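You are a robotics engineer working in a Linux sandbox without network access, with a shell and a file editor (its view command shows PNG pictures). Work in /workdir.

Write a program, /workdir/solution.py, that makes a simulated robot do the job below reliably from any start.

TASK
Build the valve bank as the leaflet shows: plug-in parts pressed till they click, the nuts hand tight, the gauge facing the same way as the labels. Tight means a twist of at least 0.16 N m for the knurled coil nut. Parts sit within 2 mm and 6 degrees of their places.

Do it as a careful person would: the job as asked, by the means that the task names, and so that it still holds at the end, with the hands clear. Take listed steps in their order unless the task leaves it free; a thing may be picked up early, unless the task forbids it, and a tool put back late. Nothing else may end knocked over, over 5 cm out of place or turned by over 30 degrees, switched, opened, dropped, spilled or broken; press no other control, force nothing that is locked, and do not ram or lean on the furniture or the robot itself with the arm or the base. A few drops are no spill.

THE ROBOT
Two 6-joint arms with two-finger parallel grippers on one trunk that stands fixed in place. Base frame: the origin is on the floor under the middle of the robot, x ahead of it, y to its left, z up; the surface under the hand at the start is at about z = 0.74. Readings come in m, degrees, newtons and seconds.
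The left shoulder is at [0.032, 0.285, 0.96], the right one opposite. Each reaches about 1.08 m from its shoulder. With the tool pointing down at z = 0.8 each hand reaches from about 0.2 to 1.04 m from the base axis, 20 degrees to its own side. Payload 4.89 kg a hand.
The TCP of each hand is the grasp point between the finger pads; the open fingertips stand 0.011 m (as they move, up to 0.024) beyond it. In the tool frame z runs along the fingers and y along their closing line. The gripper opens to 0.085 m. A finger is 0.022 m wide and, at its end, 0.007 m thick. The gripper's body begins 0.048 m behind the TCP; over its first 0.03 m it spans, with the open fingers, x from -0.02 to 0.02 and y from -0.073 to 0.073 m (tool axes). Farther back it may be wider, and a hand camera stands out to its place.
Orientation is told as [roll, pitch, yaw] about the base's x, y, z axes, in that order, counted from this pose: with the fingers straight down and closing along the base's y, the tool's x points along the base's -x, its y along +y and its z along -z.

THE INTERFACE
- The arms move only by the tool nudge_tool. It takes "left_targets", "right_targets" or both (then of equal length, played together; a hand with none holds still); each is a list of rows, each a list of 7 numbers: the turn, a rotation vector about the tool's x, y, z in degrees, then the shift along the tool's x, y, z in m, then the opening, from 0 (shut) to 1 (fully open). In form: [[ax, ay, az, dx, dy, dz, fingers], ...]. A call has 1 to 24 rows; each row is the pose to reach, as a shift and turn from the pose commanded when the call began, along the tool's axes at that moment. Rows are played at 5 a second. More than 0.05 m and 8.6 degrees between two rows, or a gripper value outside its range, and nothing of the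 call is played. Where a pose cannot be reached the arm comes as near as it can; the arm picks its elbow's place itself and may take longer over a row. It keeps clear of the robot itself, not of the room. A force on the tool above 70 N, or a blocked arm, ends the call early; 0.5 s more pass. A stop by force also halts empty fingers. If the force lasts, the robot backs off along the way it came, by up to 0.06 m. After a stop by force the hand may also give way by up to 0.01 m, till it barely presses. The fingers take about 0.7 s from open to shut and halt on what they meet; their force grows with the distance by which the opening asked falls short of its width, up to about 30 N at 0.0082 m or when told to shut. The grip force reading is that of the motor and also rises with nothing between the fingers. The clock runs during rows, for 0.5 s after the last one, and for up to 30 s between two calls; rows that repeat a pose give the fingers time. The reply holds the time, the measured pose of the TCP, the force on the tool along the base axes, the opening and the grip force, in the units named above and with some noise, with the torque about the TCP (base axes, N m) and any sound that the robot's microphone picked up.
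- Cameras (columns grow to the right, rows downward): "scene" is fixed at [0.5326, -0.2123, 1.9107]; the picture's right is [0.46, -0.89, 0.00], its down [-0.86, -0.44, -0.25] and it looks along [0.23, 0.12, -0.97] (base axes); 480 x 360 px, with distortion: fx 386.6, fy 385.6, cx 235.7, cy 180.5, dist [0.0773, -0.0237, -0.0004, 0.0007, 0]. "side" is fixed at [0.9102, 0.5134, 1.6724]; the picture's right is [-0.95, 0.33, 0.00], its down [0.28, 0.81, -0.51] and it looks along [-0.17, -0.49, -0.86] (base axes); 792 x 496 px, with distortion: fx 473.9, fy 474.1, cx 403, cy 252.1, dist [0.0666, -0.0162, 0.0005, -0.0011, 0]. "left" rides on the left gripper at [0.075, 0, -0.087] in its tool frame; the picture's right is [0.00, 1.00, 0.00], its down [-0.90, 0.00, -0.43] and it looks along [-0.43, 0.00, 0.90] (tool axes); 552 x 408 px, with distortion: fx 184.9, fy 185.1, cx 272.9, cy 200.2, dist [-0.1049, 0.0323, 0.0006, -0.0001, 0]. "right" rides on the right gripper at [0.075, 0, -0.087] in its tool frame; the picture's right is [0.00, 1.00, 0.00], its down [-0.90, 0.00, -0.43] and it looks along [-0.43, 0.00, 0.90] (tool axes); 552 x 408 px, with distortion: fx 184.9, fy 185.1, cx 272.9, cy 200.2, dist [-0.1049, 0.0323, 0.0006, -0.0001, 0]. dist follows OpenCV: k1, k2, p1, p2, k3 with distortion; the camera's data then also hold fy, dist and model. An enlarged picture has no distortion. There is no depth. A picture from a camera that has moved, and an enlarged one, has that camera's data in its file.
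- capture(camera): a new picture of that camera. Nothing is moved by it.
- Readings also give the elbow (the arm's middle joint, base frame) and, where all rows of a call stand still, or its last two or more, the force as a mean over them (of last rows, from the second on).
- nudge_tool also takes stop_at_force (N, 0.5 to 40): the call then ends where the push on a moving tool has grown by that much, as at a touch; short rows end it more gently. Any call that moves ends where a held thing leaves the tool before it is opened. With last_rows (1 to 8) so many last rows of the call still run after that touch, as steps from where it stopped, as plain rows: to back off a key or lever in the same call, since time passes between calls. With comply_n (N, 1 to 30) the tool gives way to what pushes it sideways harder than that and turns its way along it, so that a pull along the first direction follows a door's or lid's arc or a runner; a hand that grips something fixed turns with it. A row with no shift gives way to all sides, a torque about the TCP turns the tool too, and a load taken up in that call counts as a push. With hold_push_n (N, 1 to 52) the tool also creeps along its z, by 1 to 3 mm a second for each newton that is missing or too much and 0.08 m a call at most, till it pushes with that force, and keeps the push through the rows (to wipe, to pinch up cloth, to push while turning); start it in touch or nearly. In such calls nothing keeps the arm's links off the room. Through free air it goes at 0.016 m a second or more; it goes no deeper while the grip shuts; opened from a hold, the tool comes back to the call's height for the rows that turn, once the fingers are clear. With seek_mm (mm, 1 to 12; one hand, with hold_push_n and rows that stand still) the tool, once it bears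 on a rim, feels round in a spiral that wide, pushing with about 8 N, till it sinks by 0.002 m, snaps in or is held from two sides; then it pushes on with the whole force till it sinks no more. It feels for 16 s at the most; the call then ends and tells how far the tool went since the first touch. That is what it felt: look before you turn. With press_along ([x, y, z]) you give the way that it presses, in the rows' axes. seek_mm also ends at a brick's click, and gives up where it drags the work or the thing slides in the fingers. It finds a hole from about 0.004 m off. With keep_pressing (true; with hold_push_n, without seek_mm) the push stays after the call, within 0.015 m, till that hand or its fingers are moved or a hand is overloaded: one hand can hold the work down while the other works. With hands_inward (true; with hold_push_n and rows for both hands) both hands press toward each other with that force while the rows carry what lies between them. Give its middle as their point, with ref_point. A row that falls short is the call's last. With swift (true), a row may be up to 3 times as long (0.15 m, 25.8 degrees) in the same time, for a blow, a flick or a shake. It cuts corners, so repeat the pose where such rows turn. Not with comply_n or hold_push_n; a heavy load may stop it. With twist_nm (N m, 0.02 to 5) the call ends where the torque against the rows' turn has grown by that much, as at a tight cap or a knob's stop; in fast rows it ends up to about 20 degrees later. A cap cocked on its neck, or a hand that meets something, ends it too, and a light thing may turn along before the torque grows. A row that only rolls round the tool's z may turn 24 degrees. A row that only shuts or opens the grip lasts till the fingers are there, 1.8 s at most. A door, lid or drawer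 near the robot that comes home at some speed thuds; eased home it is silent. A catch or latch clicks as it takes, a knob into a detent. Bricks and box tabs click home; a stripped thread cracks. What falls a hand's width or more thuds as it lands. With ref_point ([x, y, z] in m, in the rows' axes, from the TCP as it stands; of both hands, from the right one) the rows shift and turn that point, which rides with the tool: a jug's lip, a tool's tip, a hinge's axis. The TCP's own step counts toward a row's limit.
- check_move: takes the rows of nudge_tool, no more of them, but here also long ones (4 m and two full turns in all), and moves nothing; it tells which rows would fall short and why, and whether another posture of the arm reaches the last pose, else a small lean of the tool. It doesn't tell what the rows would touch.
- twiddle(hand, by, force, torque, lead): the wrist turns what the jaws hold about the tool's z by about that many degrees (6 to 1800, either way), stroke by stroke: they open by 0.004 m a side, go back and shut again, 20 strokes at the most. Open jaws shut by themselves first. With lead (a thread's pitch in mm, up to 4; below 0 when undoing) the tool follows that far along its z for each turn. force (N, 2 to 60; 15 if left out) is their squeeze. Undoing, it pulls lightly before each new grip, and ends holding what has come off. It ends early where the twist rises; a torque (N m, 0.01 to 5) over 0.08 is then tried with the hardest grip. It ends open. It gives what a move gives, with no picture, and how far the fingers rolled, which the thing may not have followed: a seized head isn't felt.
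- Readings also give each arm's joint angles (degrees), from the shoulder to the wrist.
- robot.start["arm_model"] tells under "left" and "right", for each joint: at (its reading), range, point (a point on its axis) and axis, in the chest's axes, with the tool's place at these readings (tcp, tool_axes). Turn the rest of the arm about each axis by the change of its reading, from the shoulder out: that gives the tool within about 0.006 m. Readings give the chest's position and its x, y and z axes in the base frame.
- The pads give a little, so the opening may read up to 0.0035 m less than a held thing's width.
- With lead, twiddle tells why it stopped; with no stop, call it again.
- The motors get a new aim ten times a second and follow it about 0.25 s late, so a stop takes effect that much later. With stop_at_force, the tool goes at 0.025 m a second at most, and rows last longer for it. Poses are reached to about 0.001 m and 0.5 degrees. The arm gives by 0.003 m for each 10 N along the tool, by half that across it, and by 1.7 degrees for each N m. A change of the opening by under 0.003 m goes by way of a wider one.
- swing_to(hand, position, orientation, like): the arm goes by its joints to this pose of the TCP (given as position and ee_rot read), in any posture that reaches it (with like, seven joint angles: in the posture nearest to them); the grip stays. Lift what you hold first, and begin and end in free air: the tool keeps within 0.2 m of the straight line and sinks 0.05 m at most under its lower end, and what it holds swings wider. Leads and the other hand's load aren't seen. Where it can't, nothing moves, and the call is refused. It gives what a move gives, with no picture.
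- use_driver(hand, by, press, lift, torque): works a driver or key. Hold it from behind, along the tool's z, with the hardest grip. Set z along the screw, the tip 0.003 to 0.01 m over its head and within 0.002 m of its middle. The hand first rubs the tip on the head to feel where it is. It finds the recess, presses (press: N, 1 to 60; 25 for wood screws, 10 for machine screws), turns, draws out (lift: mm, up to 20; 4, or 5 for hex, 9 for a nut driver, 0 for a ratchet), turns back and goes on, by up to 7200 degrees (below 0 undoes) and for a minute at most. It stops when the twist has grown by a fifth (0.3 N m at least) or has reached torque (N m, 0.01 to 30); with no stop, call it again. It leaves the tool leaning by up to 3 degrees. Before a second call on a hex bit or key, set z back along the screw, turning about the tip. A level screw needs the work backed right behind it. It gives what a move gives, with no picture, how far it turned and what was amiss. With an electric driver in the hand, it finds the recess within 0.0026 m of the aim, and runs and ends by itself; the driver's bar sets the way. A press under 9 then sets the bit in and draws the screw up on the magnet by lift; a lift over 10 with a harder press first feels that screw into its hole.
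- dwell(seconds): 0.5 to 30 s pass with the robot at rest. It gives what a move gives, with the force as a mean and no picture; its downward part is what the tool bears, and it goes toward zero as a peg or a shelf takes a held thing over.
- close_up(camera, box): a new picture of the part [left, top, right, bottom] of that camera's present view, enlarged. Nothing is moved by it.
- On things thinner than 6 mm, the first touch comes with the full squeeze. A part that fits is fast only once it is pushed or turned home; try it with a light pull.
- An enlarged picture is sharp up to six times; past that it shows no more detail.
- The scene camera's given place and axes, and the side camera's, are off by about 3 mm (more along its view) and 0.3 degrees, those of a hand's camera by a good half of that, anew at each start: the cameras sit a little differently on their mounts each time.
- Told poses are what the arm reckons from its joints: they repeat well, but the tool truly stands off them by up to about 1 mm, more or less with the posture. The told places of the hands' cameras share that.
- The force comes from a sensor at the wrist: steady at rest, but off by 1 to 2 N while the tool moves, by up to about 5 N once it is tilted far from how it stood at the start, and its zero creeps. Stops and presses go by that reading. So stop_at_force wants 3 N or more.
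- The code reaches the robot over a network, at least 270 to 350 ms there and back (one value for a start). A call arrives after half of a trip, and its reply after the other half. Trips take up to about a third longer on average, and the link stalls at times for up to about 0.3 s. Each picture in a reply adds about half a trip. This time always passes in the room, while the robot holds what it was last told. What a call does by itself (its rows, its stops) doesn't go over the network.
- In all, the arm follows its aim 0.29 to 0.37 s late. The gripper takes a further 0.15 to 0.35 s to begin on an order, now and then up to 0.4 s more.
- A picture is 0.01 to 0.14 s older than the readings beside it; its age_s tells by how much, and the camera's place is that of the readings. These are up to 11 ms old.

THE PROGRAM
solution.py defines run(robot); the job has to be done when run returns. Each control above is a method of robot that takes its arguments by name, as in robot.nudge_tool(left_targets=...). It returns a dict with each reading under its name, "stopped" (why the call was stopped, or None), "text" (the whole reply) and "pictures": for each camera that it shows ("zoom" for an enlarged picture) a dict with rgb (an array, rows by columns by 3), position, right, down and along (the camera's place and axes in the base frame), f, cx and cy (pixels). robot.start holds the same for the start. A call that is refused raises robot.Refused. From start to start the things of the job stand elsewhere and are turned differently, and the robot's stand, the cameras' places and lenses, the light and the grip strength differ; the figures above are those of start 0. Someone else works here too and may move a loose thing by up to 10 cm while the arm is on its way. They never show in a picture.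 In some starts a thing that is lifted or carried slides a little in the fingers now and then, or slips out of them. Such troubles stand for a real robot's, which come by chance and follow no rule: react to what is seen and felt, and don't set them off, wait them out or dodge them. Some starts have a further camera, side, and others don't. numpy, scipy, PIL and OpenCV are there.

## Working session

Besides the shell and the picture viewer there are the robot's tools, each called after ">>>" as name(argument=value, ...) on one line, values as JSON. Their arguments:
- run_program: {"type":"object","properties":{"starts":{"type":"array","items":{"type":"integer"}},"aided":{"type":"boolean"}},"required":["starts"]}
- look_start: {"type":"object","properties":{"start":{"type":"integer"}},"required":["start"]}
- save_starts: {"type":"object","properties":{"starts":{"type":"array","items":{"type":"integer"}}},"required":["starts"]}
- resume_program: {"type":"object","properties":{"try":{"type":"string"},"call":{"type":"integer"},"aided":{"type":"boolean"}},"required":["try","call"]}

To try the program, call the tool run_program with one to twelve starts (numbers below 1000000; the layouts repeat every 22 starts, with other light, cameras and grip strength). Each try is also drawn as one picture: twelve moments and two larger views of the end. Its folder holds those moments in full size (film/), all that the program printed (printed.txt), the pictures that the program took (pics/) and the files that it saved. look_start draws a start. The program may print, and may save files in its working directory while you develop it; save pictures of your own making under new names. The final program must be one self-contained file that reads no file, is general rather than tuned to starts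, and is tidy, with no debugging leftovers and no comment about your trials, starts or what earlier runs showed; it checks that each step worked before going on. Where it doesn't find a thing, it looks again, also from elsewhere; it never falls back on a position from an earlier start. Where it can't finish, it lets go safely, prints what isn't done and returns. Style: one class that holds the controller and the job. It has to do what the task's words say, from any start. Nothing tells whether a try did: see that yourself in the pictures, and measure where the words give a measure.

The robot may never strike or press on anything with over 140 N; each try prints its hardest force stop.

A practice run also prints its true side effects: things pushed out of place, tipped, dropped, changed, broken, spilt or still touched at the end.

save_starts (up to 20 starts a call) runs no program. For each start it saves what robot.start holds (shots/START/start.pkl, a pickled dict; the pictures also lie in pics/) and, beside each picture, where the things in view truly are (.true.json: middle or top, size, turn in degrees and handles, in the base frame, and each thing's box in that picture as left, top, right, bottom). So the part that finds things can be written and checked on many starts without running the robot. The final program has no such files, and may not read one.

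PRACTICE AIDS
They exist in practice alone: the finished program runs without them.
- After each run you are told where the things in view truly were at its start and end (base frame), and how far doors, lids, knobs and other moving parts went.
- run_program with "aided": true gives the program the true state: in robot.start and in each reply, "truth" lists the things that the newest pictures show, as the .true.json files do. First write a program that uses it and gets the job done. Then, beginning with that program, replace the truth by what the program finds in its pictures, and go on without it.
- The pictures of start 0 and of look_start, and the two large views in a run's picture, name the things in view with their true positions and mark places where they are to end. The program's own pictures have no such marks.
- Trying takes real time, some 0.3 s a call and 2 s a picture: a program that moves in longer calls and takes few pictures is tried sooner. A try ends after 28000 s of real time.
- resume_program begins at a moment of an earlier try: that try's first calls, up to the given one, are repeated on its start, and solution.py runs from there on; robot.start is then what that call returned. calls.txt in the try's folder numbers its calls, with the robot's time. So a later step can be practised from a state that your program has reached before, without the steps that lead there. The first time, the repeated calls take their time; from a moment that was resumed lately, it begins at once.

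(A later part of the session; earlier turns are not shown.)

```bash
cd /workdir; wc -l src/*.py; cat src/f_plan.py src/c_arm.py
```

```text
   199 src/a_geom.py
    54 src/b_shapes.py
    73 src/c_arm.py
   147 src/c_kinds.py
   111 src/d_view.py
   353 src/e_find.py
   368 src/f_plan.py
   698 src/g_job.py
  2003 total


# ---------------------------------------------------------------- keeping clear of things

Trouble = RuntimeError
MAP_CORNER, MAP_SIZE = np.array([0.4, -1.0]), np.array([1000, 1750])
FITS = [Record(room=9, slack=6 * MM, cost=0), Record(room=5, slack=5 * MM, cost=0.15),
        Record(room=3, slack=3.5 * MM, cost=0.45), Record(room=1, slack=2 * MM, cost=1.3)]
TRAVEL_ROOM, ARM_RADIUS = 15, 45
GATE, HOVER = 0.02, 0.045
ROW_SHIFT, ROW_TURN = 0.04, 8


def cells(points):
    return np.clip(np.round((points[..., :2] - MAP_CORNER) / MM).astype(int), 0, MAP_SIZE - 1)


def height_maps(things):
    """For each margin in mm, the height in each 1 mm cell of the (shape, pose) things widened by that margin."""
    heights = np.full(MAP_SIZE, TABLE, np.float32)
    for form, pose in things:
        extra = 8 * MM if form is LEAFLET else 0
        for corners, planes in zip(form.corners, form.planes):
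            corners, planes = carry(pose, corners), planes @ inverse(pose)
            low, high = cells(corners.min(0) - extra), cells(corners.max(0) + extra) + 1
            places = np.mgrid[low[0]:high[0], low[1]:high[1]].transpose(1, 2, 0) * MM + MAP_CORNER
            rise = np.where(np.abs(planes[:, 2]) < 1e-4, 1e-4, planes[:, 2])
            levels = (extra - places @ planes[:, :2].T - planes[:, 3]) / rise
            top, window = levels[..., rise > 0].min(-1), heights[low[0]:high[0], low[1]:high[1]]
            np.maximum(window, top, out=window, where=top >= levels[..., rise < 0].max(-1))
    maps, reached = {0: heights}, 0
    for room in sorted([tier.room for tier in FITS] + [TRAVEL_ROOM, ARM_RADIUS]):
        outline = cv2.MORPH_RECT if room == ARM_RADIUS else cv2.MORPH_ELLIPSE
        maps[room] = cv2.dilate(maps[reached], cv2.getStructuringElement(outline, (2 * (room - reached) + 1,) * 2))
        reached = room
    return maps


def height_over(heights, points):
    return points[..., 2] - heights[tuple(np.moveaxis(cells(points), -1, 0))]


@lru_cache(maxsize=None)
def gripper_points(gap_mm):
    form = gripper(gap_mm)
    return np.vstack([form.hull, form.points[::2], form.skin])


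def arm_clear(maps, hand, pose):
    arm = posture(hand, pose)
    forearm_end = arm.knuckle + WRIST_ASIDE * arm.outer
    links = [(arm.wrist + 0.04 * pose[:3, 2], arm.wrist - 0.03 * pose[:3, 2]),
             (arm.wrist, arm.knuckle - 0.03 * arm.outward), (arm.knuckle, forearm_end + 0.03 * arm.outer),
             (forearm_end, arm.elbow)]
    points = np.vstack([np.linspace(a, b, 8) for a, b in links])
    return height_over(maps[ARM_RADIUS], points).min() > (ARM_RADIUS + 10) * MM


def hand_clear(maps, pose, gap, room):
    """Whether the gripper has that much room beside it, and beneath all but its fingers."""
    points = gripper_points(round(gap / MM))
    beneath = np.where(points[:, 2] > tip_reach(gap) - 0.03, 0, room * MM)
    return (height_over(maps[room], carry(pose, points)) > beneath).all()


def gate(pose):
    """The tool's pose once it has left this one by the steepest way up that runs along the finger pads."""
    return moved(pose, GATE * unit(Z - pose[2, 1] * pose[:3, 1]))


def hover(pose):
    return moved(gate(pose), (HOVER - GATE) * Z)


def best_fit(maps, hand, poses, width):
    """The roomiest of the FITS with which the fingers can open at all these tool poses and leave the first."""
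    poses = [*poses, gate(poses[0])]
    if all(arm_clear(maps, hand, pose) for pose in poses):
        for tier in FITS:
            if all(hand_clear(maps, pose, gap, tier.room) for pose in poses for gap in (width + 2 * tier.slack, width)):
                return tier
    return None


def easiest(maps, options, width):
    """Of several lists of tool poses, the one that a hand can best take: that hand, the poses, the fingers' slack."""
    def strain(option):
        arm = posture(option[0], np.array(option[1]))
        return angle_of(-option[1][0][2, 2]) / 20 + np.mean(np.maximum(1 - arm.bend / 25, 0) + np.abs(arm.roll) / 900)

    for hand, poses in sorted(product(SIDES, options), key=strain):
        if reachable(hand, np.array([*poses, hover(poses[0])])).all():
            if tier := best_fit(maps, hand, poses[::3] + poses[-1:], width):
                return hand, poses, tier.slack
    raise Trouble("no hand has room there")


def widest_stroke(maps, seat):
    """The hand, the tool poses and the fingers' slack for the best stroke that turns a nut at this seat."""
    for span in (176, 128, 88, 48):
        strokes = [[seat @ turn(Z, middle + span / 2 - angle) @ grip.pose for angle in range(0, span + 1, ROW_TURN)]
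                   for grip in nut_grips([Y], LEANS[:5]) for middle in range(-60, 61, 15)]
        with suppress(Trouble):
            return easiest(maps, strokes, NUT_WIDTH)
    raise Trouble("no hand has room to turn the nut")


def straight(a, b, step=ROW_SHIFT, degrees=ROW_TURN):
    """The poses after a on the straight way to b."""
    count = int(max(length((b - a)[:3, 3]) / step, length(rotation_between(a, b)) / degrees)) + 1
    return [blend(a, b, share) for share in np.arange(1, count + 1) / count]


def glide(hand, a, b):
    """Like straight, but the way round that the arm's last joint allows."""
    rolls = posture(hand, np.array([a, b])).roll

    def poses(count):
        return [with_roll(hand, frame(Y, (a + (b - a) * share)[:3, 2], (a + (b - a) * share)[:3, 3]),
                          np.interp(share, (0, 1), rolls)) for share in np.linspace(0, 1, count + 1)]

    rough = poses(8)
    turning = max(length(rotation_between(*pair)) for pair in zip(rough, rough[1:])) * 8
    return poses(int(max(length((b - a)[:3, 3]) / ROW_SHIFT, turning / ROW_TURN) * 1.05) + 1)[1:]


def route(maps, hand, start, goal, gap, load=np.zeros((0, 3))):
    """A free way for the tool: up, across over all loose things and down. load holds points of what it carries."""
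    points = np.vstack([gripper_points(round(gap / MM)), load])
    lowest = TABLE + (0.08 if length((goal - start)[:2, 3]) > 0.03 else 0)

    def via(end, level, inward):
        return moved(end, Z * max(level - carry(end, points)[:, 2].min(), 0) - inward * posture(hand, end).ahead)

    def free(poses, room, beneath):
        return reachable(hand, np.array(poses), 7).all() and all(
            height_over(maps[room], carry(pose, points)).min() > beneath and arm_clear(maps, hand, pose)
            for pose in poses)

    @lru_cache(maxsize=None)
    def leaves(number, level, inward):
        end = (start, goal)[number]
        above = via(end, level, inward)
        return free([above], TRAVEL_ROOM, 0.01) and (not inward or free(straight(end, above, 5 * MM), 3, 0))

    pulls = (0, 0.02, 0.05, 0.1, 0.2)
    for level, first, second in sorted(product(lowest + np.arange(0, 0.25, 0.015), pulls, pulls), key=sum):
        if leaves(0, level, first) and leaves(1, level, second):
            a, b = via(start, level, first), via(goal, level, second)
            across = glide(hand, a, b)
            if free(across + [blend(p, q, 0.5) for p, q in zip([a] + across, across)], TRAVEL_ROOM, 0.01):
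                return [*straight(start, a), a, *across, b, *straight(b, goal)]
    return None


# ---------------------------------------------------------------- planning a part's way to its place

def margins(mask):
    """How far each cell of a map lies within the mask."""
    return cv2.distanceTransform(np.uint8(mask), cv2.DIST_L2, 3) * MM


def free_places(maps, area):
    """A few places within the area's corners with room to set a part down, those that both arms reach first."""
    inside = cv2.fillConvexPoly(np.zeros(MAP_SIZE, np.uint8), cv2.convexHull(cells(area)[:, ::-1].astype(np.int32)), 1)
    room, inland = margins(maps[0] < TABLE + MM)[::10, ::10], margins(inside)[::10, ::10]
    places = np.indices(room.shape).transpose(1, 2, 0) * 0.01 + MAP_CORNER
    left, right = (np.maximum(length(places - SHOULDER[:2] * [1, side]) - 0.85, 0) for side in SIDES.values())
    merit = np.minimum(room, 0.08) + np.minimum(inland, 0.05) - right - left / 2
    merit[(room < 0.045) | (inland == 0)] = -np.inf
    chosen = []
    while len(chosen) < 5 and np.isfinite(merit.max()):
        chosen.append(places[np.unravel_index(merit.argmax(), merit.shape)])
        merit[length(places - chosen[-1]) < 0.08] = -np.inf
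    return [np.array([*place, TABLE]) for place in chosen]


def stop_at(pose, cost=0, seat=False, tumbled=False):
    """A pose in which a part is taken or let go."""
    return Record(pose=pose, cost=cost, seat=seat, tumbled=tumbled)


def stopovers(part, places, hole=None):
    """The poses in which a part may be set down on its way: on a steady side, else as it lies now.

    The gauge may also stand loosely in its hole.
    """
    shunned = {"gasket": [1], "coil": [0], "nut": [0, 0.5] if part.one_way else [0], "silencer": [1, 0.5],
               "coupling": [1, 0.5, 1], "gauge": [0]}
    rests = [(*rest, cost, False) for rest, cost in zip(KINDS[part.kind].rests, shunned.get(part.kind, [0, 0.3, 0.3]))]
    if all(part.pose[2, :3] @ down > -0.99 for down, *_ in rests):
        rests.append((-part.pose[2, :3], 360, 1.5, True))
    stops = [stop_at(resting(SHAPES[part.kind], down, place, yaw), cost + 0.03 * number, tumbled=tumbled)
             for down, period, cost, tumbled in rests for number, place in enumerate(places)
             for yaw in range(0, period, 20)]
    if part.kind == "gauge" and hole is not None:
        stops += [stop_at(hole @ shift(z=5 * MM) @ turn(Z, yaw), 0.6, tumbled=True) for yaw in range(15, 360, 15)]
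    return stops


def seatings(kind, seat):
    """The poses in which a part may be let go at its seat."""
    lift = {"gasket": 2 * MM, "nut": 8 * MM}.get(kind, 0)
    return [stop_at(seat @ shift(z=lift) @ turn(Z, yaw), seat=True) for yaw in range(0, 360, KINDS[kind].symmetry)]


def flipped(kind, pose):
    return pose @ shift(*SHAPES[kind].middle) @ turn(X, 180) @ shift(*-SHAPES[kind].middle)


def likenesses(part):
    """The poses that the part could equally be said to have. A round one gets a grip that closes on a level."""
    poses = [part.pose] + [flipped(part.kind, part.pose)] * (KINDS[part.kind].reversible and not part.one_way)
    if abs(part.pose[2, 2]) < 0.99 and KINDS[part.kind].symmetry < 90:
        poses = [pose @ turn(Z, wrap(np.degrees(np.arctan2(pose[2, 1], pose[2, 0])), 15)) for pose in poses]
    return poses


def stands_at(part, seat):
    """The pose that a loose part has when pressed home, if it stands where it begins to go onto this seat."""
    kind = KINDS[part.kind]
    for pose in likenesses(part):
        local = inverse(seat) @ pose
        yaw = wrap(heading(local[:3, 0]), kind.symmetry)
        if (length(local[:2, 3]) < 3 * MM and abs(local[2, 3]) < kind.entry + 2.5 * MM and local[2, 2] > 0.96
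                and (kind.symmetry < 90 or abs(yaw) < 4)):
            return seat @ turn(Z, yaw * (kind.symmetry < 90))
    return None


def stroke(kind, stop):
    """The poses that the part takes in the fingers at this stop: a nut is given its first turn on the stem."""
    return [stop.pose @ turn(Z, -angle) for angle in ((0, 30, 60, 90) if stop.seat and kind == "nut" else (0,))]


def grip_costs(maps, kind, choices, stop, hand, tool, failures):
    """How much each grip is to be shunned at a stop, if the fingertips have room there at all."""
    tools = np.array(stroke(kind, stop))[:, None] @ choices.poses
    tips = choices.tips @ stop.pose[:3, :3].T + stop.pose[:3, 3]
    tilt, slope = angle_of(-tools[0, :, 2, 2]), np.abs(tools[0, :, 2, 1]) * (not stop.seat)
    index = np.flatnonzero((tilt < 58) & (slope < 0.66) & (height_over(maps[1], tips).min(1) > 0))
    tools, tilt, slope = tools[:, index], tilt[index], slope[index]
    both = np.concatenate([tools, shift(z=HOVER + stop.seat * KINDS[kind].entry / 2) @ tools[:1]])
    arm, turns, places = posture(hand, both), tools[0, :, :3, :3], tools[0, :, :3, 3]
    costs = stop.cost + choices.costs[index] / 2 + (tilt / 45) ** 2 * (1 if stop.seat else 0.5)
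    costs += np.maximum(1 - arm.bend.min(0) / 32, 0) + 0.1 * (arm.roll[0] / 90) ** 2 + 0.2 * (arm.lean[0] / 45) ** 2
    costs += (slope > 0.22) * (0.3 + 2 * slope)
    if tool is not None:
        costs += 0.001 * angle_of(turns[:, :, 1] @ tool[:3, 1]) + 0.1 * (length(places - tool[:3, 3]) > 0.08)
    for pose in (pose for other, pose in failures if other == hand):
        alike = (turns * pose[:3, :3]).sum((1, 2)) > 1 + 2 * np.cos(np.radians(18))
        costs += 0.35 * alike * (length((places - pose[:3, 3])[:, :2]) < 0.04)
    everywhere = np.full(len(choices.poses), np.inf, np.float32)
    everywhere[index] = np.where(reachable(hand, both).all(0), costs, np.inf)
    return everywhere


@lru_cache(maxsize=None)
def grip_choices(kind, spare):
    """The grips for a kind of part, with their poses, costs and fingertip corners as arrays."""
    ways = [*KINDS[kind].grips, *(spare_grips(kind) if spare else ())]
    tips = [carry(grip.pose, box((-0.011, 0.011), np.outer((-1, 1), grip.width / 2 + np.array([2, 9]) * MM).ravel(),
                                 [tip_reach(grip.width + 4 * MM)])) for grip in ways]
    return Record(grips=ways, poses=np.array([grip.pose for grip in ways]), tips=np.array(tips),
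                  costs=np.array([grip.cost for grip in ways]))


def cheapest_moves(costs, starts, goals):
    """The cheapest way from one of the first so many stops to one of the last so many, in up to four moves.

    costs tells for each stop what each hold costs there. Returns the way's cost and its (stop, hold, stop) moves.
    """
    reached, layers = np.where(np.arange(len(costs)) < starts, 0, np.inf).astype(np.float32), []
    while len(layers) < 4 and min((total for _, _, total in layers), default=np.inf) > reached.min() + 1:
        holding = reached[:, None] + costs
        arriving = holding.min(0) + costs + 1
        reached = arriving.min(1)
        layers.append((holding, arriving, reached[-goals:].min()))
    last = int(np.argmin([total for _, _, total in layers] or [0]))
    if not layers or np.isinf(layers[last][2]):
        return np.inf, []
    target, moves = len(costs) - goals + layers[last][1][-goals:].min(1).argmin(), []
    for holding, arriving, _ in layers[last::-1]:
        hold = arriving[target].argmin()
        moves.insert(0, (holding[:, hold].argmin(), hold, target))
        target = moves[0][0]
    return layers[last][2], moves


def plan(maps, part, goals, between, tools, failures=(), spare=False):
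    """The first move on the best way that brings a part to one of the goals, by way of the stops between if need be.

    Grips are tested in full against the things around only once they lie on the best way. tools holds each hand's
    pose, failures the hands and tool poses with which something has gone wrong.
    """
    starts, form = [stop_at(pose) for pose in likenesses(part)], SHAPES[part.kind]
    stops, choices, fits = starts + between + goals, grip_choices(part.kind, spare), {}
    holds = list(product(SIDES, choices.grips))
    costs = np.array([np.concatenate([
        grip_costs(maps, part.kind, choices, stop, hand, tools[hand] if number < len(starts) else None, failures)
        for hand in SIDES]) for number, stop in enumerate(stops)])

    def passes(stop, hold):
        if (stop, hold) in fits:
            return True
        hand, grip = holds[hold]
        poses = [pose @ grip.pose for pose in stroke(part.kind, stops[stop])]
        fits[stop, hold] = best_fit(maps, hand, poses, grip.width)
        costs[stop, hold] += fits[stop, hold].cost if fits[stop, hold] else np.inf
        return False

    for _ in range(2000):
        cost, moves = cheapest_moves(costs, len(starts), len(goals))
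        if not moves:
            return None
        if not all([passes(stop, hold) for source, hold, target in moves for stop in (source, target)]):
            continue
        source, hold, target = moves[0]
        hand, grip = holds[hold]
        ends = hover(stops[source].pose @ grip.pose), moved(stops[target].pose @ grip.pose, HOVER * Z)
        if route(maps, hand, *ends, grip.width, carry(inverse(grip.pose), form.skin)):
            return Record(part=part, hand=hand, grip=grip, source=stops[source].pose, target=stops[target], cost=cost,
                          taking=fits[source, hold].slack, leaving=fits[target, hold].slack, moves=len(moves))
        costs[target, hold] = np.inf
    return None


def presses(maps, part):
    """The tool poses with room in which shut fingertips press on a part's top, a little toward the more open side."""
    form = SHAPES[part.kind]
    skin = carry(part.pose, form.skin)
    top = skin[skin[:, 2] > skin[:, 2].max() - 2 * MM]
    room, around, touches = margins(maps[0] < top[:, 2].max()), circle(3 * MM, 0.5 * MM, sides=8), set()
    for aside in (0 * X, X, -X, Y, -Y):
        near = top[length(top - top.mean(0) - form.radius / 2 * aside).argmin()] + around
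        touches.add(tuple(max(near, key=lambda point: room[tuple(cells(point))])))
    leaning = [turn(axis, lean) @ shift(*(edge * MM * np.clip(lean / 20, -1, 1) - tip_reach(0) * Z))
               for axis, edge in ((Y, 9 * X), (X, -7 * Y)) for lean in range(-66, 67, 11)]
    poses = [frame(toward(yaw), -Z, touch) @ lean
             for touch, yaw, lean in product(sorted(touches), range(0, 360, 15), leaning)]
    return [pose for pose in poses
            if hand_clear(maps, pose, 4 * MM, 1) and any(reachable(hand, hover(pose)) for hand in SIDES)]


def plan_drag(things, part, tried):
    """How shut fingertips can draw a part by its top to where it has more room: the hand, the tool poses and the way.

    tried holds the (place, way) of earlier drags, which are not repeated.
    """
    form, maps = SHAPES[part.kind], height_maps(things)
    middle, starts = carry(part.pose, form.middle), presses(maps, part)
    room, hollow = margins(maps[0] < TABLE + MM), margins(maps[0] < middle[2] + 0.012)

    def merit(way):
        cell = tuple(cells(middle + way))
        return min(room[cell], 0.05) + min(hollow[cell], 0.06) - 0.5 * max(middle[0] + way[0], 0.8) - 0.1 * length(way)

    def free(way):
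        return all(overlap((form, moved(part.pose, way * share + MM * Z)), other) < 1.5 * MM
                   for share in np.arange(1, 0, -6 * MM / length(way)) for other in things)

    ways = [distance * toward(angle) for distance in (0.015, 0.03, 0.05, 0.07) for angle in range(0, 360, 15)]
    for way in sorted(ways, key=merit, reverse=True):
        if all(length(middle - place) > 0.01 or unit(way) @ unit(other) < 0.8 for place, other in tried) and free(way):
            steps = np.linspace(0, 1, int(length(way) / (4 * MM)))
            with suppress(Trouble):
                return *easiest(maps, [[moved(pose, way * step) for step in steps] for pose in starts], 0)[:2], way
    return None


# ---------------------------------------------------------------- the arms and grippers

SIDES = {"left": 1, "right": -1}
DOWN = np.diag([-1.0, 1, -1, 1])
CAMERA = shift(0.0751, 0, -0.0874) @ turn(Y, -25.52) @ turn(Z, 90)
FULL_GAP = 0.0853
SHOULDER = np.array([0.06, 0.42, 0.96])
UPPER_ARM, FOREARM, WRIST_ASIDE, WRIST_AHEAD, WRIST_TO_TCP = 0.425, 0.392, 0.134, 0.1, 0.242


def tip_reach(gap):
    """How far the fingertips stand beyond the TCP at this opening."""
    return np.sqrt(0.0575 ** 2 - (0.037 - (FULL_GAP - gap) / 2) ** 2) - 0.0332


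def pad_solids(gap):
    inner, tip = gap / 2 / MM, tip_reach(gap) / MM
    corner = [(5.9 + 5.1 * np.cos(angle), tip - 5.1 + 5.1 * np.sin(angle)) for angle in np.linspace(0, np.pi / 2, 5)]
    outline = [(way * x, z) for way in (-1, 1) for x, z in [(11, tip - 37.4), *corner]]
    return [("dark", np.array([(x, side * y, z) for y in (inner, inner + 6.55) for x, z in outline]))
            for side in (-1, 1)]


@lru_cache(maxsize=None)
def gripper(gap_mm):
    """The gripper with its camera, in the tool frame."""
    inner, tip = gap_mm / 2, tip_reach(gap_mm * MM) / MM
    elbow_y, elbow_z = np.interp(gap_mm, (0, 34, 85), (55, 61, 66)), np.interp(gap_mm, (0, 34, 85), (-66, -74, -90))
    finger = [(11, [(inner, tip), (inner + 7, tip), (inner, tip - 38), (inner + 7, tip - 38)]),
              (8, [(inner + 7, tip - 5), (inner + 12.5, tip - 8), (inner + 7, tip - 40), (inner + 13.5, tip - 40)]),
              (13.5, [(inner + 7, tip - 38), (inner + 28, tip - 46), (inner + 32, tip - 52), (inner + 7, tip - 54),
                      (elbow_y + 7, elbow_z + 3), (elbow_y + 5, elbow_z - 7), (30, -90)]),
              (19.5, [(inner + 1, tip - 41), (inner + 12, tip - 39), (inner + 14, tip - 47), (7, -80), (19, -86)])]
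    solids = [np.array([(x, side * y, z) for x in (-half, half) for y, z in outline])
              for half, outline in finger for side in (-1, 1)]
    solids += [np.vstack([box((-16, 16), (-21, 21), (-48,)), box((-20, 20), (-42, 42), (-78, -98))]),
               lathe((38, -96), (40, -200), sides=12), box((-58, -30), (-19, 19), (-82, -126)),
               np.array([(x, y, z) for y in (-22, 22) for x, z in ((65, -92), (87, -82), (100, -108), (77, -120))]),
               box((36, 70), (-8, 8), (-102, -129))]
    return shape(*[("dark", corners) for corners in solids], spacing=2.8)


def posture(hand, poses):
    """How the arm stands for each of the tool poses, with its elbow up."""
    side = SIDES[hand]
    shoulder = SHOULDER * [1, side, 1]
    axis = poses[..., :3, 2]
    wrist = poses[..., :3, 3] - WRIST_TO_TCP * axis
    away = wrist - shoulder
    swing = np.radians(heading(away)) + side * np.arcsin(np.minimum(WRIST_ASIDE / length(away[..., :2]), 1))
    ahead = np.stack([np.cos(swing), np.sin(swing), np.zeros_like(swing)], -1)
    aside = np.cross(Z, ahead)
    outward = unit(np.cross(axis, aside))
    reach = wrist - WRIST_AHEAD * outward - shoulder
    span = np.hypot((reach * ahead).sum(-1), reach[..., 2])
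    bend = angle_of((span ** 2 - UPPER_ARM ** 2 - FOREARM ** 2) / (2 * UPPER_ARM * FOREARM))
    rise = np.arctan2(reach[..., 2], (reach * ahead).sum(-1)) + np.radians(bend) * FOREARM / (UPPER_ARM + FOREARM)
    elbow = shoulder + UPPER_ARM * (np.cos(rise)[..., None] * ahead + np.sin(rise)[..., None] * Z)
    roll = np.degrees(np.arctan2((poses[..., :3, 1] * outward).sum(-1), -(poses[..., :3, 0] * outward).sum(-1)))
    return Record(bend=bend, roll=roll, lean=90 - angle_of((axis * aside).sum(-1)), wrist=wrist, outward=outward,
                  knuckle=shoulder + reach, outer=side * aside, elbow=elbow, ahead=ahead)


def reachable(hand, poses, least_bend=14):
    arm = posture(hand, poses)
    return (arm.bend > least_bend) & (arm.bend < 150) & (np.abs(arm.roll) < 170) & (np.abs(arm.lean) < 62)


def with_roll(hand, pose, roll):
    """The pose rolled about the tool's axis till the arm's last joint stands at this angle."""
    return pose @ turn(Z, roll - posture(hand, pose).roll)
```

```bash
cd /workdir; sed -n 1,420p src/g_job.py
```

```text
# ---------------------------------------------------------------- the controller and the job

PARKED = {hand: moved(DOWN, (0.45, 0.58 * side, 1.05)) for hand, side in SIDES.items()}
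SURVEY = [(0.72, 0.08), (0.97, 0.08), (0.97, 0.34), (0.72, 0.34), (0.72, -0.44), (0.72, -0.18), (0.97, -0.18),
          (0.97, -0.44), (0.97, -0.66), (0.72, -0.66)]
SECOND_SURVEY = [(x, y) for row, y in enumerate((0.42, 0.2, -0.04, -0.3, -0.54, -0.74))
                 for x in (0.62, 0.84, 1.08)[::(-1) ** row]]
SLANTS = [(0, 0), (28, 0), (0, 25), (-28, 0), (0, -30)]
TIGHT, LEAD = 0.16, 1.5 * MM


class Assembler:
    """Finds the parts with the hand cameras and fits them to the manifold one by one, checking each."""

    def __init__(self, robot):
        self.robot, self.reading, self.hand = robot, robot.start, "right"
        self.gaps, self.free_force = dict.fromkeys(SIDES, FULL_GAP), np.zeros(3)
        self.lenses = {hand: robot.start["pictures"][hand] for hand in SIDES}
        self.offsets = {hand: (camera_pose(self.lenses[hand]) @ inverse(CAMERA) - self.tool(hand))[:3, 3]
                        for hand in SIDES}
        self.mounts, self.bench = dict.fromkeys(SIDES, CAMERA), {}
        self.manifold, self.fixtures, self.area = None, [], None
        self.loose, self.load, self.fitted = [], None, 0
        self.clicks_due, self.pressed_again, self.suspects, self.failures, self.drags = 0, False, [], [], []

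    # -------- moving

    def tool(self, hand=None):
        hand = hand or self.hand
        pose = shift(*self.reading[hand + "_position"])
        pose[:3, :3] = Rotation.from_euler("xyz", self.reading[hand + "_ee_rot"], degrees=True).as_matrix()
        return pose @ DOWN

    def sense(self, name):
        return np.array(self.reading[f"{self.hand}_{name}"])

    def borne(self):
        """The force on the tool beyond what it felt when it last stood in free air."""
        return self.sense("wrist_force") - self.free_force

    def listen(self, reply):
        """Passes a reply on, keeping count of the latches that were heard to take or to come undone."""
        for sound in re.findall("snap|pop", str(reply.get("heard"))):
            self.clicks_due = max(self.clicks_due + (1 if sound == "pop" else -1), 0)
        return reply

    def nudge(self, rows, **options):
        self.reading = self.listen(self.robot.nudge_tool(**{self.hand + "_targets": rows}, **options))

    def play(self, poses, gaps=None, **options):
        """Takes the tool through the poses. Returns why it was stopped, if it was."""
        gaps = [self.gaps[self.hand]] * len(poses) if gaps is None else gaps
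        self.gaps[self.hand] = gaps[-1]
        origins = [self.tool(), *poses]
        for first in range(0, len(poses), 24):
            steps = [inverse(origins[first]) @ pose for pose in poses[first:first + 24]]
            rows = [np.r_[rotation_between(np.eye(4), step), step[:3, 3], np.clip(gap / FULL_GAP, 0, 1)].tolist()
                    for step, gap in zip(steps, gaps[first:])]
            self.nudge(rows, **options)
            if self.reading["stopped"]:
                break
        return self.reading["stopped"]

    def move(self, goal):
        self.play(straight(self.tool(), goal))

    def settle(self, goal, within=0.6 * MM):
        for _ in range(3):
            if length((self.tool() - goal)[:3, 3]) > within or length(rotation_between(self.tool(), goal)) > 0.8:
                before = self.sense("wrist_force")
                self.move(goal)
                if length(self.sense("wrist_force") - before) > 9:
                    raise Trouble("the hand meets something")

    def lower(self, goal, step, force=5, via=None):
        """Goes to the goal unless something is touched. Returns how far above the goal the tool ended."""
        corners = [self.tool(), goal] if via is None else [self.tool(), via, goal]
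        self.play([pose for a, b in zip(corners, corners[1:]) for pose in straight(a, b, step)], stop_at_force=force)
        self.check_grip()
        return (self.tool() - goal)[2, 3]

    def relieve(self, force):
        """Backs off till the tool presses down with about that force at most."""
        if self.borne()[2] > force + 2:
            self.move(moved(self.tool(), Z * 0.35 * MM * (self.borne()[2] - force)))

    def fingers(self, gap):
        self.play([self.tool()], [gap])

    def rise(self):
        start = self.tool()
        self.play(straight(start, gate(start), 0.01) + straight(gate(start), hover(start)))

    def travel(self, goal, gap=None):
        """Goes to the goal by a free way, with the fingers set to the gap if one is given."""
        maps, load = height_maps(self.things()), np.zeros((0, 3))
        if self.load:
            load = carry(self.load.pose, SHAPES[self.load.kind].skin)
        elif gap is not None and abs(gap - self.gaps[self.hand]) > MM:
            self.fingers(gap)
        for _ in range(3):
            start = self.tool()
            if length((start - goal)[:3, 3]) < 0.012 and length(rotation_between(start, goal)) < 8:
                self.settle(goal, 1.5 * MM)
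                self.free_force = self.sense("wrist_force")
                return
            poses = route(maps, self.hand, start, goal, self.sense("finger_gap"), load)
            if poses is None:
                raise Trouble("there is no free way")
            stopped = self.play(poses)
            self.check_grip()
            if stopped:
                raise Trouble(stopped)
        raise Trouble("the arm falls short")

    def use(self, hand):
        if hand != self.hand:
            self.travel(PARKED[self.hand])
            self.hand = hand

    # -------- seeing

    def seat(self, step):
        return self.manifold @ STEPS[step][1]

    def fixed(self, count=None):
        """The (shape, pose) of the fixtures and of the parts of so many steps, by default those that are fitted."""
        steps = range(self.fitted if count is None else count)
        return self.fixtures + [(SHAPES[STEPS[step][0]], self.seat(step)) for step in steps]

    def things(self, but=None):
        return self.fixed() + things_of(part for part in self.loose if part is not but)

    def on_manifold(self, part):
        middle = carry(inverse(self.manifold) @ part.pose, SHAPES[part.kind].middle)
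        return (np.abs(middle[:2]) < MANIFOLD.hull.max(0)[:2]).all()

    def look(self, point, radius):
        """An enlarged picture of what lies within the radius of the point."""
        lens = self.lenses[self.hand]
        size = np.array(np.shape(lens["rgb"])[1::-1])
        local = carry(inverse(self.tool() @ CAMERA), point)
        pixel = cv2.projectPoints(local[None], np.zeros(3), np.zeros(3), np.diag([lens["f"], lens["f"], 1.0]),
                                  np.array(lens["dist"], float))[0].ravel() + (lens["cx"], lens["cy"])
        half = np.clip(radius * lens["f"] * length(local) / local[2] ** 2 / size[1], 1 / 12, 0.49) * size
        pixel = np.clip(pixel, half, size - half)
        window = [int(edge) for edge in (*(pixel - half), *(pixel + half))]
        picture = self.listen(self.robot.close_up(camera=self.hand, box=window))["pictures"]["zoom"]
        tool = moved(camera_pose(picture) @ inverse(CAMERA), -self.offsets[self.hand])
        view = make_view(picture, tool @ self.mounts[self.hand])
        view.hand, view.tool, view.blockers = self.hand, tool, [(gripper(round(self.sense("finger_gap") / MM)), tool)]
        return view

    def look_at(self, form, pose):
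        return self.look(carry(pose, form.middle), 1.2 * form.radius + 0.012)

    def locate(self, view, form, pose, spread, reaches=(22, 15, 10, 6, 4, 3, 2, 2)):
        """Fits a shape to a close view, minding what else is known to stand in the way."""
        held = [(SHAPES[self.load.kind], view.tool @ self.load.pose)] if self.load else []
        return fit(among([view], self.things() + held, form, pose), form, pose, spread, reaches=reaches)

    def overlook(self, place, distance=0.33, slant=(0, 0)):
        """A wide view of the bench around the place, from above or at a slant, or None where no camera gets there."""
        point = np.array([*place[:2], TABLE])
        self.use("left" if point[1] > (-0.1 if self.hand == "left" else 0.05) else "right")
        maps = height_maps(self.things())
        for tilt in range(slant[1], 50, 5):
            pose = turn(X, slant[0]) @ turn(Y, -tilt) @ DOWN
            pose = moved(pose, point - distance * (pose @ turn(Y, -9))[:3, 2] - (pose @ CAMERA)[:3, 3])
            if reachable(self.hand, pose, 20) and route(maps, self.hand, self.tool(), pose, FULL_GAP):
                self.travel(pose, FULL_GAP)
                return self.look(point, distance / 2)
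        return None

    def views_of(self, places, distance=0.33, slants=SLANTS[:1]):
        views = [view for place in places for slant in slants if (view := self.overlook(place, distance, slant))]
        for view in views:
            view.paint = paints(view, self.bench[view.hand])
        return views

    def survey(self):
        """Calibrates the cameras and finds the fixtures and the loose parts."""
        self.use("left")
        views, pads = [], []
        for place in SURVEY:
            views.append(self.overlook(place))
            pads.append(self.look(self.tool()[:3, 3], 0.05))
        for hand in SIDES:
            self.mounts[hand] = true_mount([view for view in pads if view.hand == hand])
            self.bench[hand] = bench_colour([view for view in views if view.hand == hand])
        for view in views:
            view.pose = view.tool @ self.mounts[view.hand]
            view.eye, view.paint = view.pose[:3, 3], paints(view, self.bench[view.hand])
        if not self.find_fixtures(views):
            views += self.views_of(SECOND_SURVEY)
            if not self.find_fixtures(views):
                raise LookupError("the manifold or the leaflet is nowhere to be seen")
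        self.loose = spot(views, self.missing(), self.fixed())
        self.area = np.array([pose[:3, 3] for _, pose in self.things()])
        self.search_widely()

    def find_fixtures(self, views):
        self.manifold = find_fixture(views, MANIFOLD, TABLE + 0.028, TABLE + 0.028, range(-60, 61, 3))
        leaflet = None if self.manifold is None else find_leaflet(views, self.manifold)
        found = [(MANIFOLD, self.manifold), (LEAFLET, leaflet)] + [
            (form, find_fixture(views, form, TABLE, TABLE + level, range(-90, 90, 6)))
            for form, level in ((RACK, 0.012), (HOLDER, 0.018))]
        self.fixtures = [(form, pose) for form, pose in found if pose is not None]
        return leaflet is not None

    def missing(self):
        """The kinds of the parts that are neither fitted nor known to lie somewhere."""
        kinds = Counter(kind for kind, _ in STEPS[self.fitted:])
        return list((kinds - Counter(part.kind for part in self.loose)).elements())

    def search(self, views):
        """Finds the loose parts in these views afresh."""
        for number, (form, pose) in enumerate(self.fixtures):
            if form is RACK or form is HOLDER:
                self.fixtures[number] = form, follow_fixture(views, form, pose)
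        known = self.loose
        self.loose = [part for part in known if not any(length(view.eye - part.pose[:3, 3]) < 0.42
                                                        for view in showing(views, SHAPES[part.kind], part.pose))]
        self.loose += spot(views, self.missing(), self.things(), known)

    def search_widely(self):
        """Looks over the whole bench, and again from elsewhere, while a part is missing."""
        for places, distance in ((SURVEY, 0.33), (SECOND_SURVEY, 0.3)):
            if self.missing():
                self.search(self.views_of(places, distance))

    def take_stock(self):
        """Looks from all sides at the place where something went wrong, and at where the hand had been before."""
        *earlier, last = self.suspects or [self.tool()[:3, 3]]
        earlier = [place for place in earlier[:1] if length((place - last)[:2]) > 0.08]
        self.search(self.views_of([last], 0.29, SLANTS) + self.views_of(earlier))
        self.search_widely()

    # -------- taking and setting down

    def check_grip(self):
        width = self.load.grip.width if self.load else 0
        if self.sense("finger_gap") < min(width - 6 * MM, 0.6 * width + 2 * MM):
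            kind, self.load = self.load.kind, None
            self.suspects.append(self.tool()[:3, 3])
            raise Trouble(f"the {kind} has slipped out of the fingers")

    def examine(self, part):
        """Measures the part from close by. Returns its pose, or raises Trouble if it isn't there."""
        form, starts = SHAPES[part.kind], [part.pose]
        view = self.look_at(form, part.pose)
        if KINDS[part.kind].symmetry == 60 and part.pose[2, 2] > 0.9 and not part.examined:
            starts = [part.pose @ turn(Z, yaw) for yaw in range(-30, 30, 10)]
        spread = (3, 3, 2, 4, 4, 5) if part.tumbled else (4, 4, 1, 0, 0, 5)
        pose, share = best_of(self.locate(view, form, start, spread) for start in starts)
        if share < 0.45 or share < 0.7 and length((pose - part.pose)[:3, 3]) > 3 * MM:
            raise Trouble(f"the {part.kind} isn't where it was")
        if part.kind == "blanking block" and not part.examined and shows_other_face(view, pose):
            pose = flipped(part.kind, pose)
        part.examined = True
        return pose

    def take(self, move):
        """Picks up the part of a move. Returns False if it lies otherwise than planned for."""
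        part, grip = move.part, move.grip
        part.pose, self.suspects = move.source, [move.source[:3, 3]]
        self.use(move.hand)
        self.travel(hover(part.pose @ grip.pose), grip.width + 2 * move.taking)
        planned, part.pose = part.pose, self.examine(part)
        if length((part.pose - planned)[:3, 3]) > 3 * MM or length(rotation_between(planned, part.pose)) > 4:
            before, now = (carry(pose, SHAPES[part.kind].hull)[:, 2].min() for pose in (planned, part.pose))
            part.pose = moved(part.pose, Z * (before - now) * (abs(before - now) < 2.5 * MM))
            return False
        goal = part.pose @ shift(z=-grip.sink) @ grip.pose
        self.settle(hover(goal), 1.5 * MM)
        if self.lower(goal, 5 * MM, 6, gate(goal)) > 2.5 * MM + grip.sink:
            raise Trouble(f"the fingers touch something on the way to the {part.kind}")
        if self.reading["stopped"]:
            self.relieve(-1)
        else:
            self.settle(goal, 0.9 * MM)
        planned, part.pose = part.pose, self.examine(part)
        if length(np.cross(((part.pose - planned) @ grip.centre)[:3, 3], goal[:3, 1])) > 3.5 * MM:
            raise Trouble(f"the {part.kind} has moved between the fingers")
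        self.fingers(0)
        if not -4.5 * MM < self.sense("finger_gap") - grip.width < 2.5 * MM:
            raise Trouble(f"the fingers haven't closed on the {part.kind} as they should")
        pose = squared(inverse(self.tool()) @ part.pose, grip)
        self.loose = [other for other in self.loose if other is not part]
        lay_well = abs(part.pose[2, 2]) > 0.9 and not part.tumbled and not self.on_manifold(part)
        self.load = Record(kind=part.kind, grip=grip, pose=pose, shown=pose, share=0.7, taken_at=self.tool(),
                           homes=[part.pose] if lay_well else [])
        self.load.shown, self.load.share = self.follow_slip(0 if part.tumbled else 0.014)
        self.rise()
        self.check_grip()
        return True

    def follow_slip(self, least=0.004):
        """Compares how the part shows in the fingers with how it did, and allows for a slip of over so many radians.

        Returns its pose in the tool frame as it shows now, and how well it shows.
        """
        load, form = self.load, SHAPES[self.load.kind]
        view = self.look_at(form, self.tool() @ load.pose)

        def seen(guess):
            pose, found = fit([view], form, view.tool @ guess, (1.5, 0.3, 1.5, 0.3, 3, 0.3), view.tool,
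                              (16, 11, 8, 6, 4, 3, 2, 2))
            return inverse(view.tool) @ pose, found

        shown, share = seen(load.shown)
        if share < 0.8 * load.share:
            pivot = carry(load.pose, load.grip.centre[:3, 3])
            guesses = [moved(turned(load.shown, Y * angle, pivot), (x * MM, 0, z * MM))
                       for angle, x, z in product((-12, 0, 12), (-4, 0, 4), (-3, 0, 3, 6))]
            shown, share = best_of(map(seen, [shown] + guesses))
        if share < 0.6 * load.share:
            load.homes = []
            raise Trouble(f"the {load.kind} has slipped far in the fingers")
        now, first = (unit(carry(view.tool @ pose, form.hull) - view.eye) for pose in (shown, load.shown))
        if length(now - first).mean() > least:
            load.pose, load.shown = shown @ inverse(load.shown) @ load.pose, shown
        return shown, share

    def has_room(self, maps, tool):
        return reachable(self.hand, tool, 7) and hand_clear(maps, tool, self.load.grip.width, 1)

    def bring(self, pose, height):
        """Brings the held part to that height above the pose, allowing for any slip on the way."""
        self.travel(moved(pose @ inverse(self.load.pose), height * Z))
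        self.follow_slip()
        if not self.has_room(height_maps(self.things()), moved(pose @ inverse(self.load.pose), 2 * MM * Z)):
            raise Trouble(f"the {self.load.kind} has slipped so that the hand has no room")

    def held_fast(self):
        """Whether the held part resists a light pull."""
        before = min(self.borne()[2], 0)
        for _ in range(4):
            self.move(moved(self.tool(), 1.5 * MM * Z))
            self.check_grip()
            if self.borne()[2] < before - 3:
                self.move(moved(self.tool(), -2.5 * MM * Z))
                return True
        return False

    def let_go(self, slack):
        self.relieve(4)
        gap, self.load = self.load.grip.width + 2 * slack, None
        self.fingers(gap)
        self.rise()

    def set_down(self, move):
        part = loose_part(self.load.kind, move.target.pose, move.target.tumbled, one_way=move.part.one_way)
        self.suspects.append(part.pose[:3, 3])
        if self.on_manifold(part):
            self.enter(len(STEPS) - 1, move)
        else:
            self.bring(part.pose, HOVER)
            goal = part.pose @ inverse(self.load.pose)
            self.settle(moved(goal, HOVER * Z), MM)
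            if self.lower(moved(goal, 4 * MM * Z), 5 * MM) > 3 * MM:
                raise Trouble(f"something is in the way where the {part.kind} was to be set down")
            self.lower(moved(goal, -4 * MM * Z), MM, 3)
            part.pose = moved(part.pose, (self.tool() - goal)[:3, 3] * [1, 1, 0])
        self.let_go(move.leaving)
        part.accessible = True
        self.loose.append(part)

    def put_back(self):
        """Sets the held part down where it came from, or else on a free place, by touch."""
        load, maps = self.load, height_maps(self.things())
        places = free_places(maps, self.area)
        stops = stopovers(loose_part(load.kind, load.taken_at @ load.pose), places)
        poses = load.homes + [stop.pose for stop in sorted(stops, key=lambda stop: stop.cost)]
        low = carry(load.taken_at @ load.pose, SHAPES[load.kind].hull)[:, 2].min()
        goals = [pose @ inverse(load.pose) for pose in poses]
        goals += [moved(load.taken_at, place - [*load.taken_at[:2, 3], low]) for place in places]
        for goal in goals:
            if reachable(self.hand, np.array([goal, hover(goal)])).all() and goal[2, 2] < -0.5:
                if tier := best_fit(maps, self.hand, [moved(goal, 3 * MM * Z)], load.grip.width):
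                    self.suspects = [self.suspects[-1], (goal @ load.pose)[:3, 3]]
                    self.travel(moved(goal, HOVER * Z))
                    self.lower(moved(goal, -5 * MM * Z), 2.2 * MM, 3)
                    return self.let_go(tier.slack)
        self.travel(hover(load.taken_at))
        self.lower(load.taken_at, 2 * MM, 3)
        self.let_go(3 * MM)

    # -------- fitting

    def align(self, step):
        """The manifold's pose as it shows from where the hand is now."""
        view = self.look(self.seat(step)[:3, 3] * [1, 1, 0] + Z * (self.manifold[2, 3] + 0.01), 0.075)
        starts = [self.manifold @ shift(x * MM, y * MM) for x, y in ((0, 0), (-1, -1), (-1, 1), (1, -1), (1, 1))]
        manifold, share = best_of(self.locate(view, MANIFOLD, start, (1, 1, 1, 0.1, 0.1, 0.15), (4, 3, 2, 2))
                                  for start in starts)
        return manifold if share > 0.6 else self.manifold

    def feel_down(self, goal, step, home):
        """Lowers the held part, giving way to what guides it sideways, till it is home or gets no farther.

        Returns the height above the goal at which it ended.
        """
        above = before = np.inf
        while above > home and not before - above < MM:
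            before, above = above, self.lower(goal, step, 4)
            goal = moved(goal, ((self.tool() - goal)[:3, 3] + 0.15 * MM * self.borne()) * [1, 1, 0])
        return above

    def enter(self, step, move):
        """Brings the held part into its hole or onto its pins. Returns the tool's height for the seat."""
        kind, place = self.load.kind, inverse(self.manifold) @ move.target.pose
        entry = KINDS[kind].entry - (move.target.pose - self.seat(step))[2, 3]
        home = entry - 1.5 * MM if KINDS[kind].clicks or kind == "nut" else 2.5 * MM
        for attempt in range(3):
            self.bring(self.manifold @ place, entry + 0.016)
            goal = self.align(step) @ place @ inverse(self.load.pose)
            if self.lower(moved(goal, (entry + 3 * MM) * Z), 5 * MM) > 3 * MM:
```

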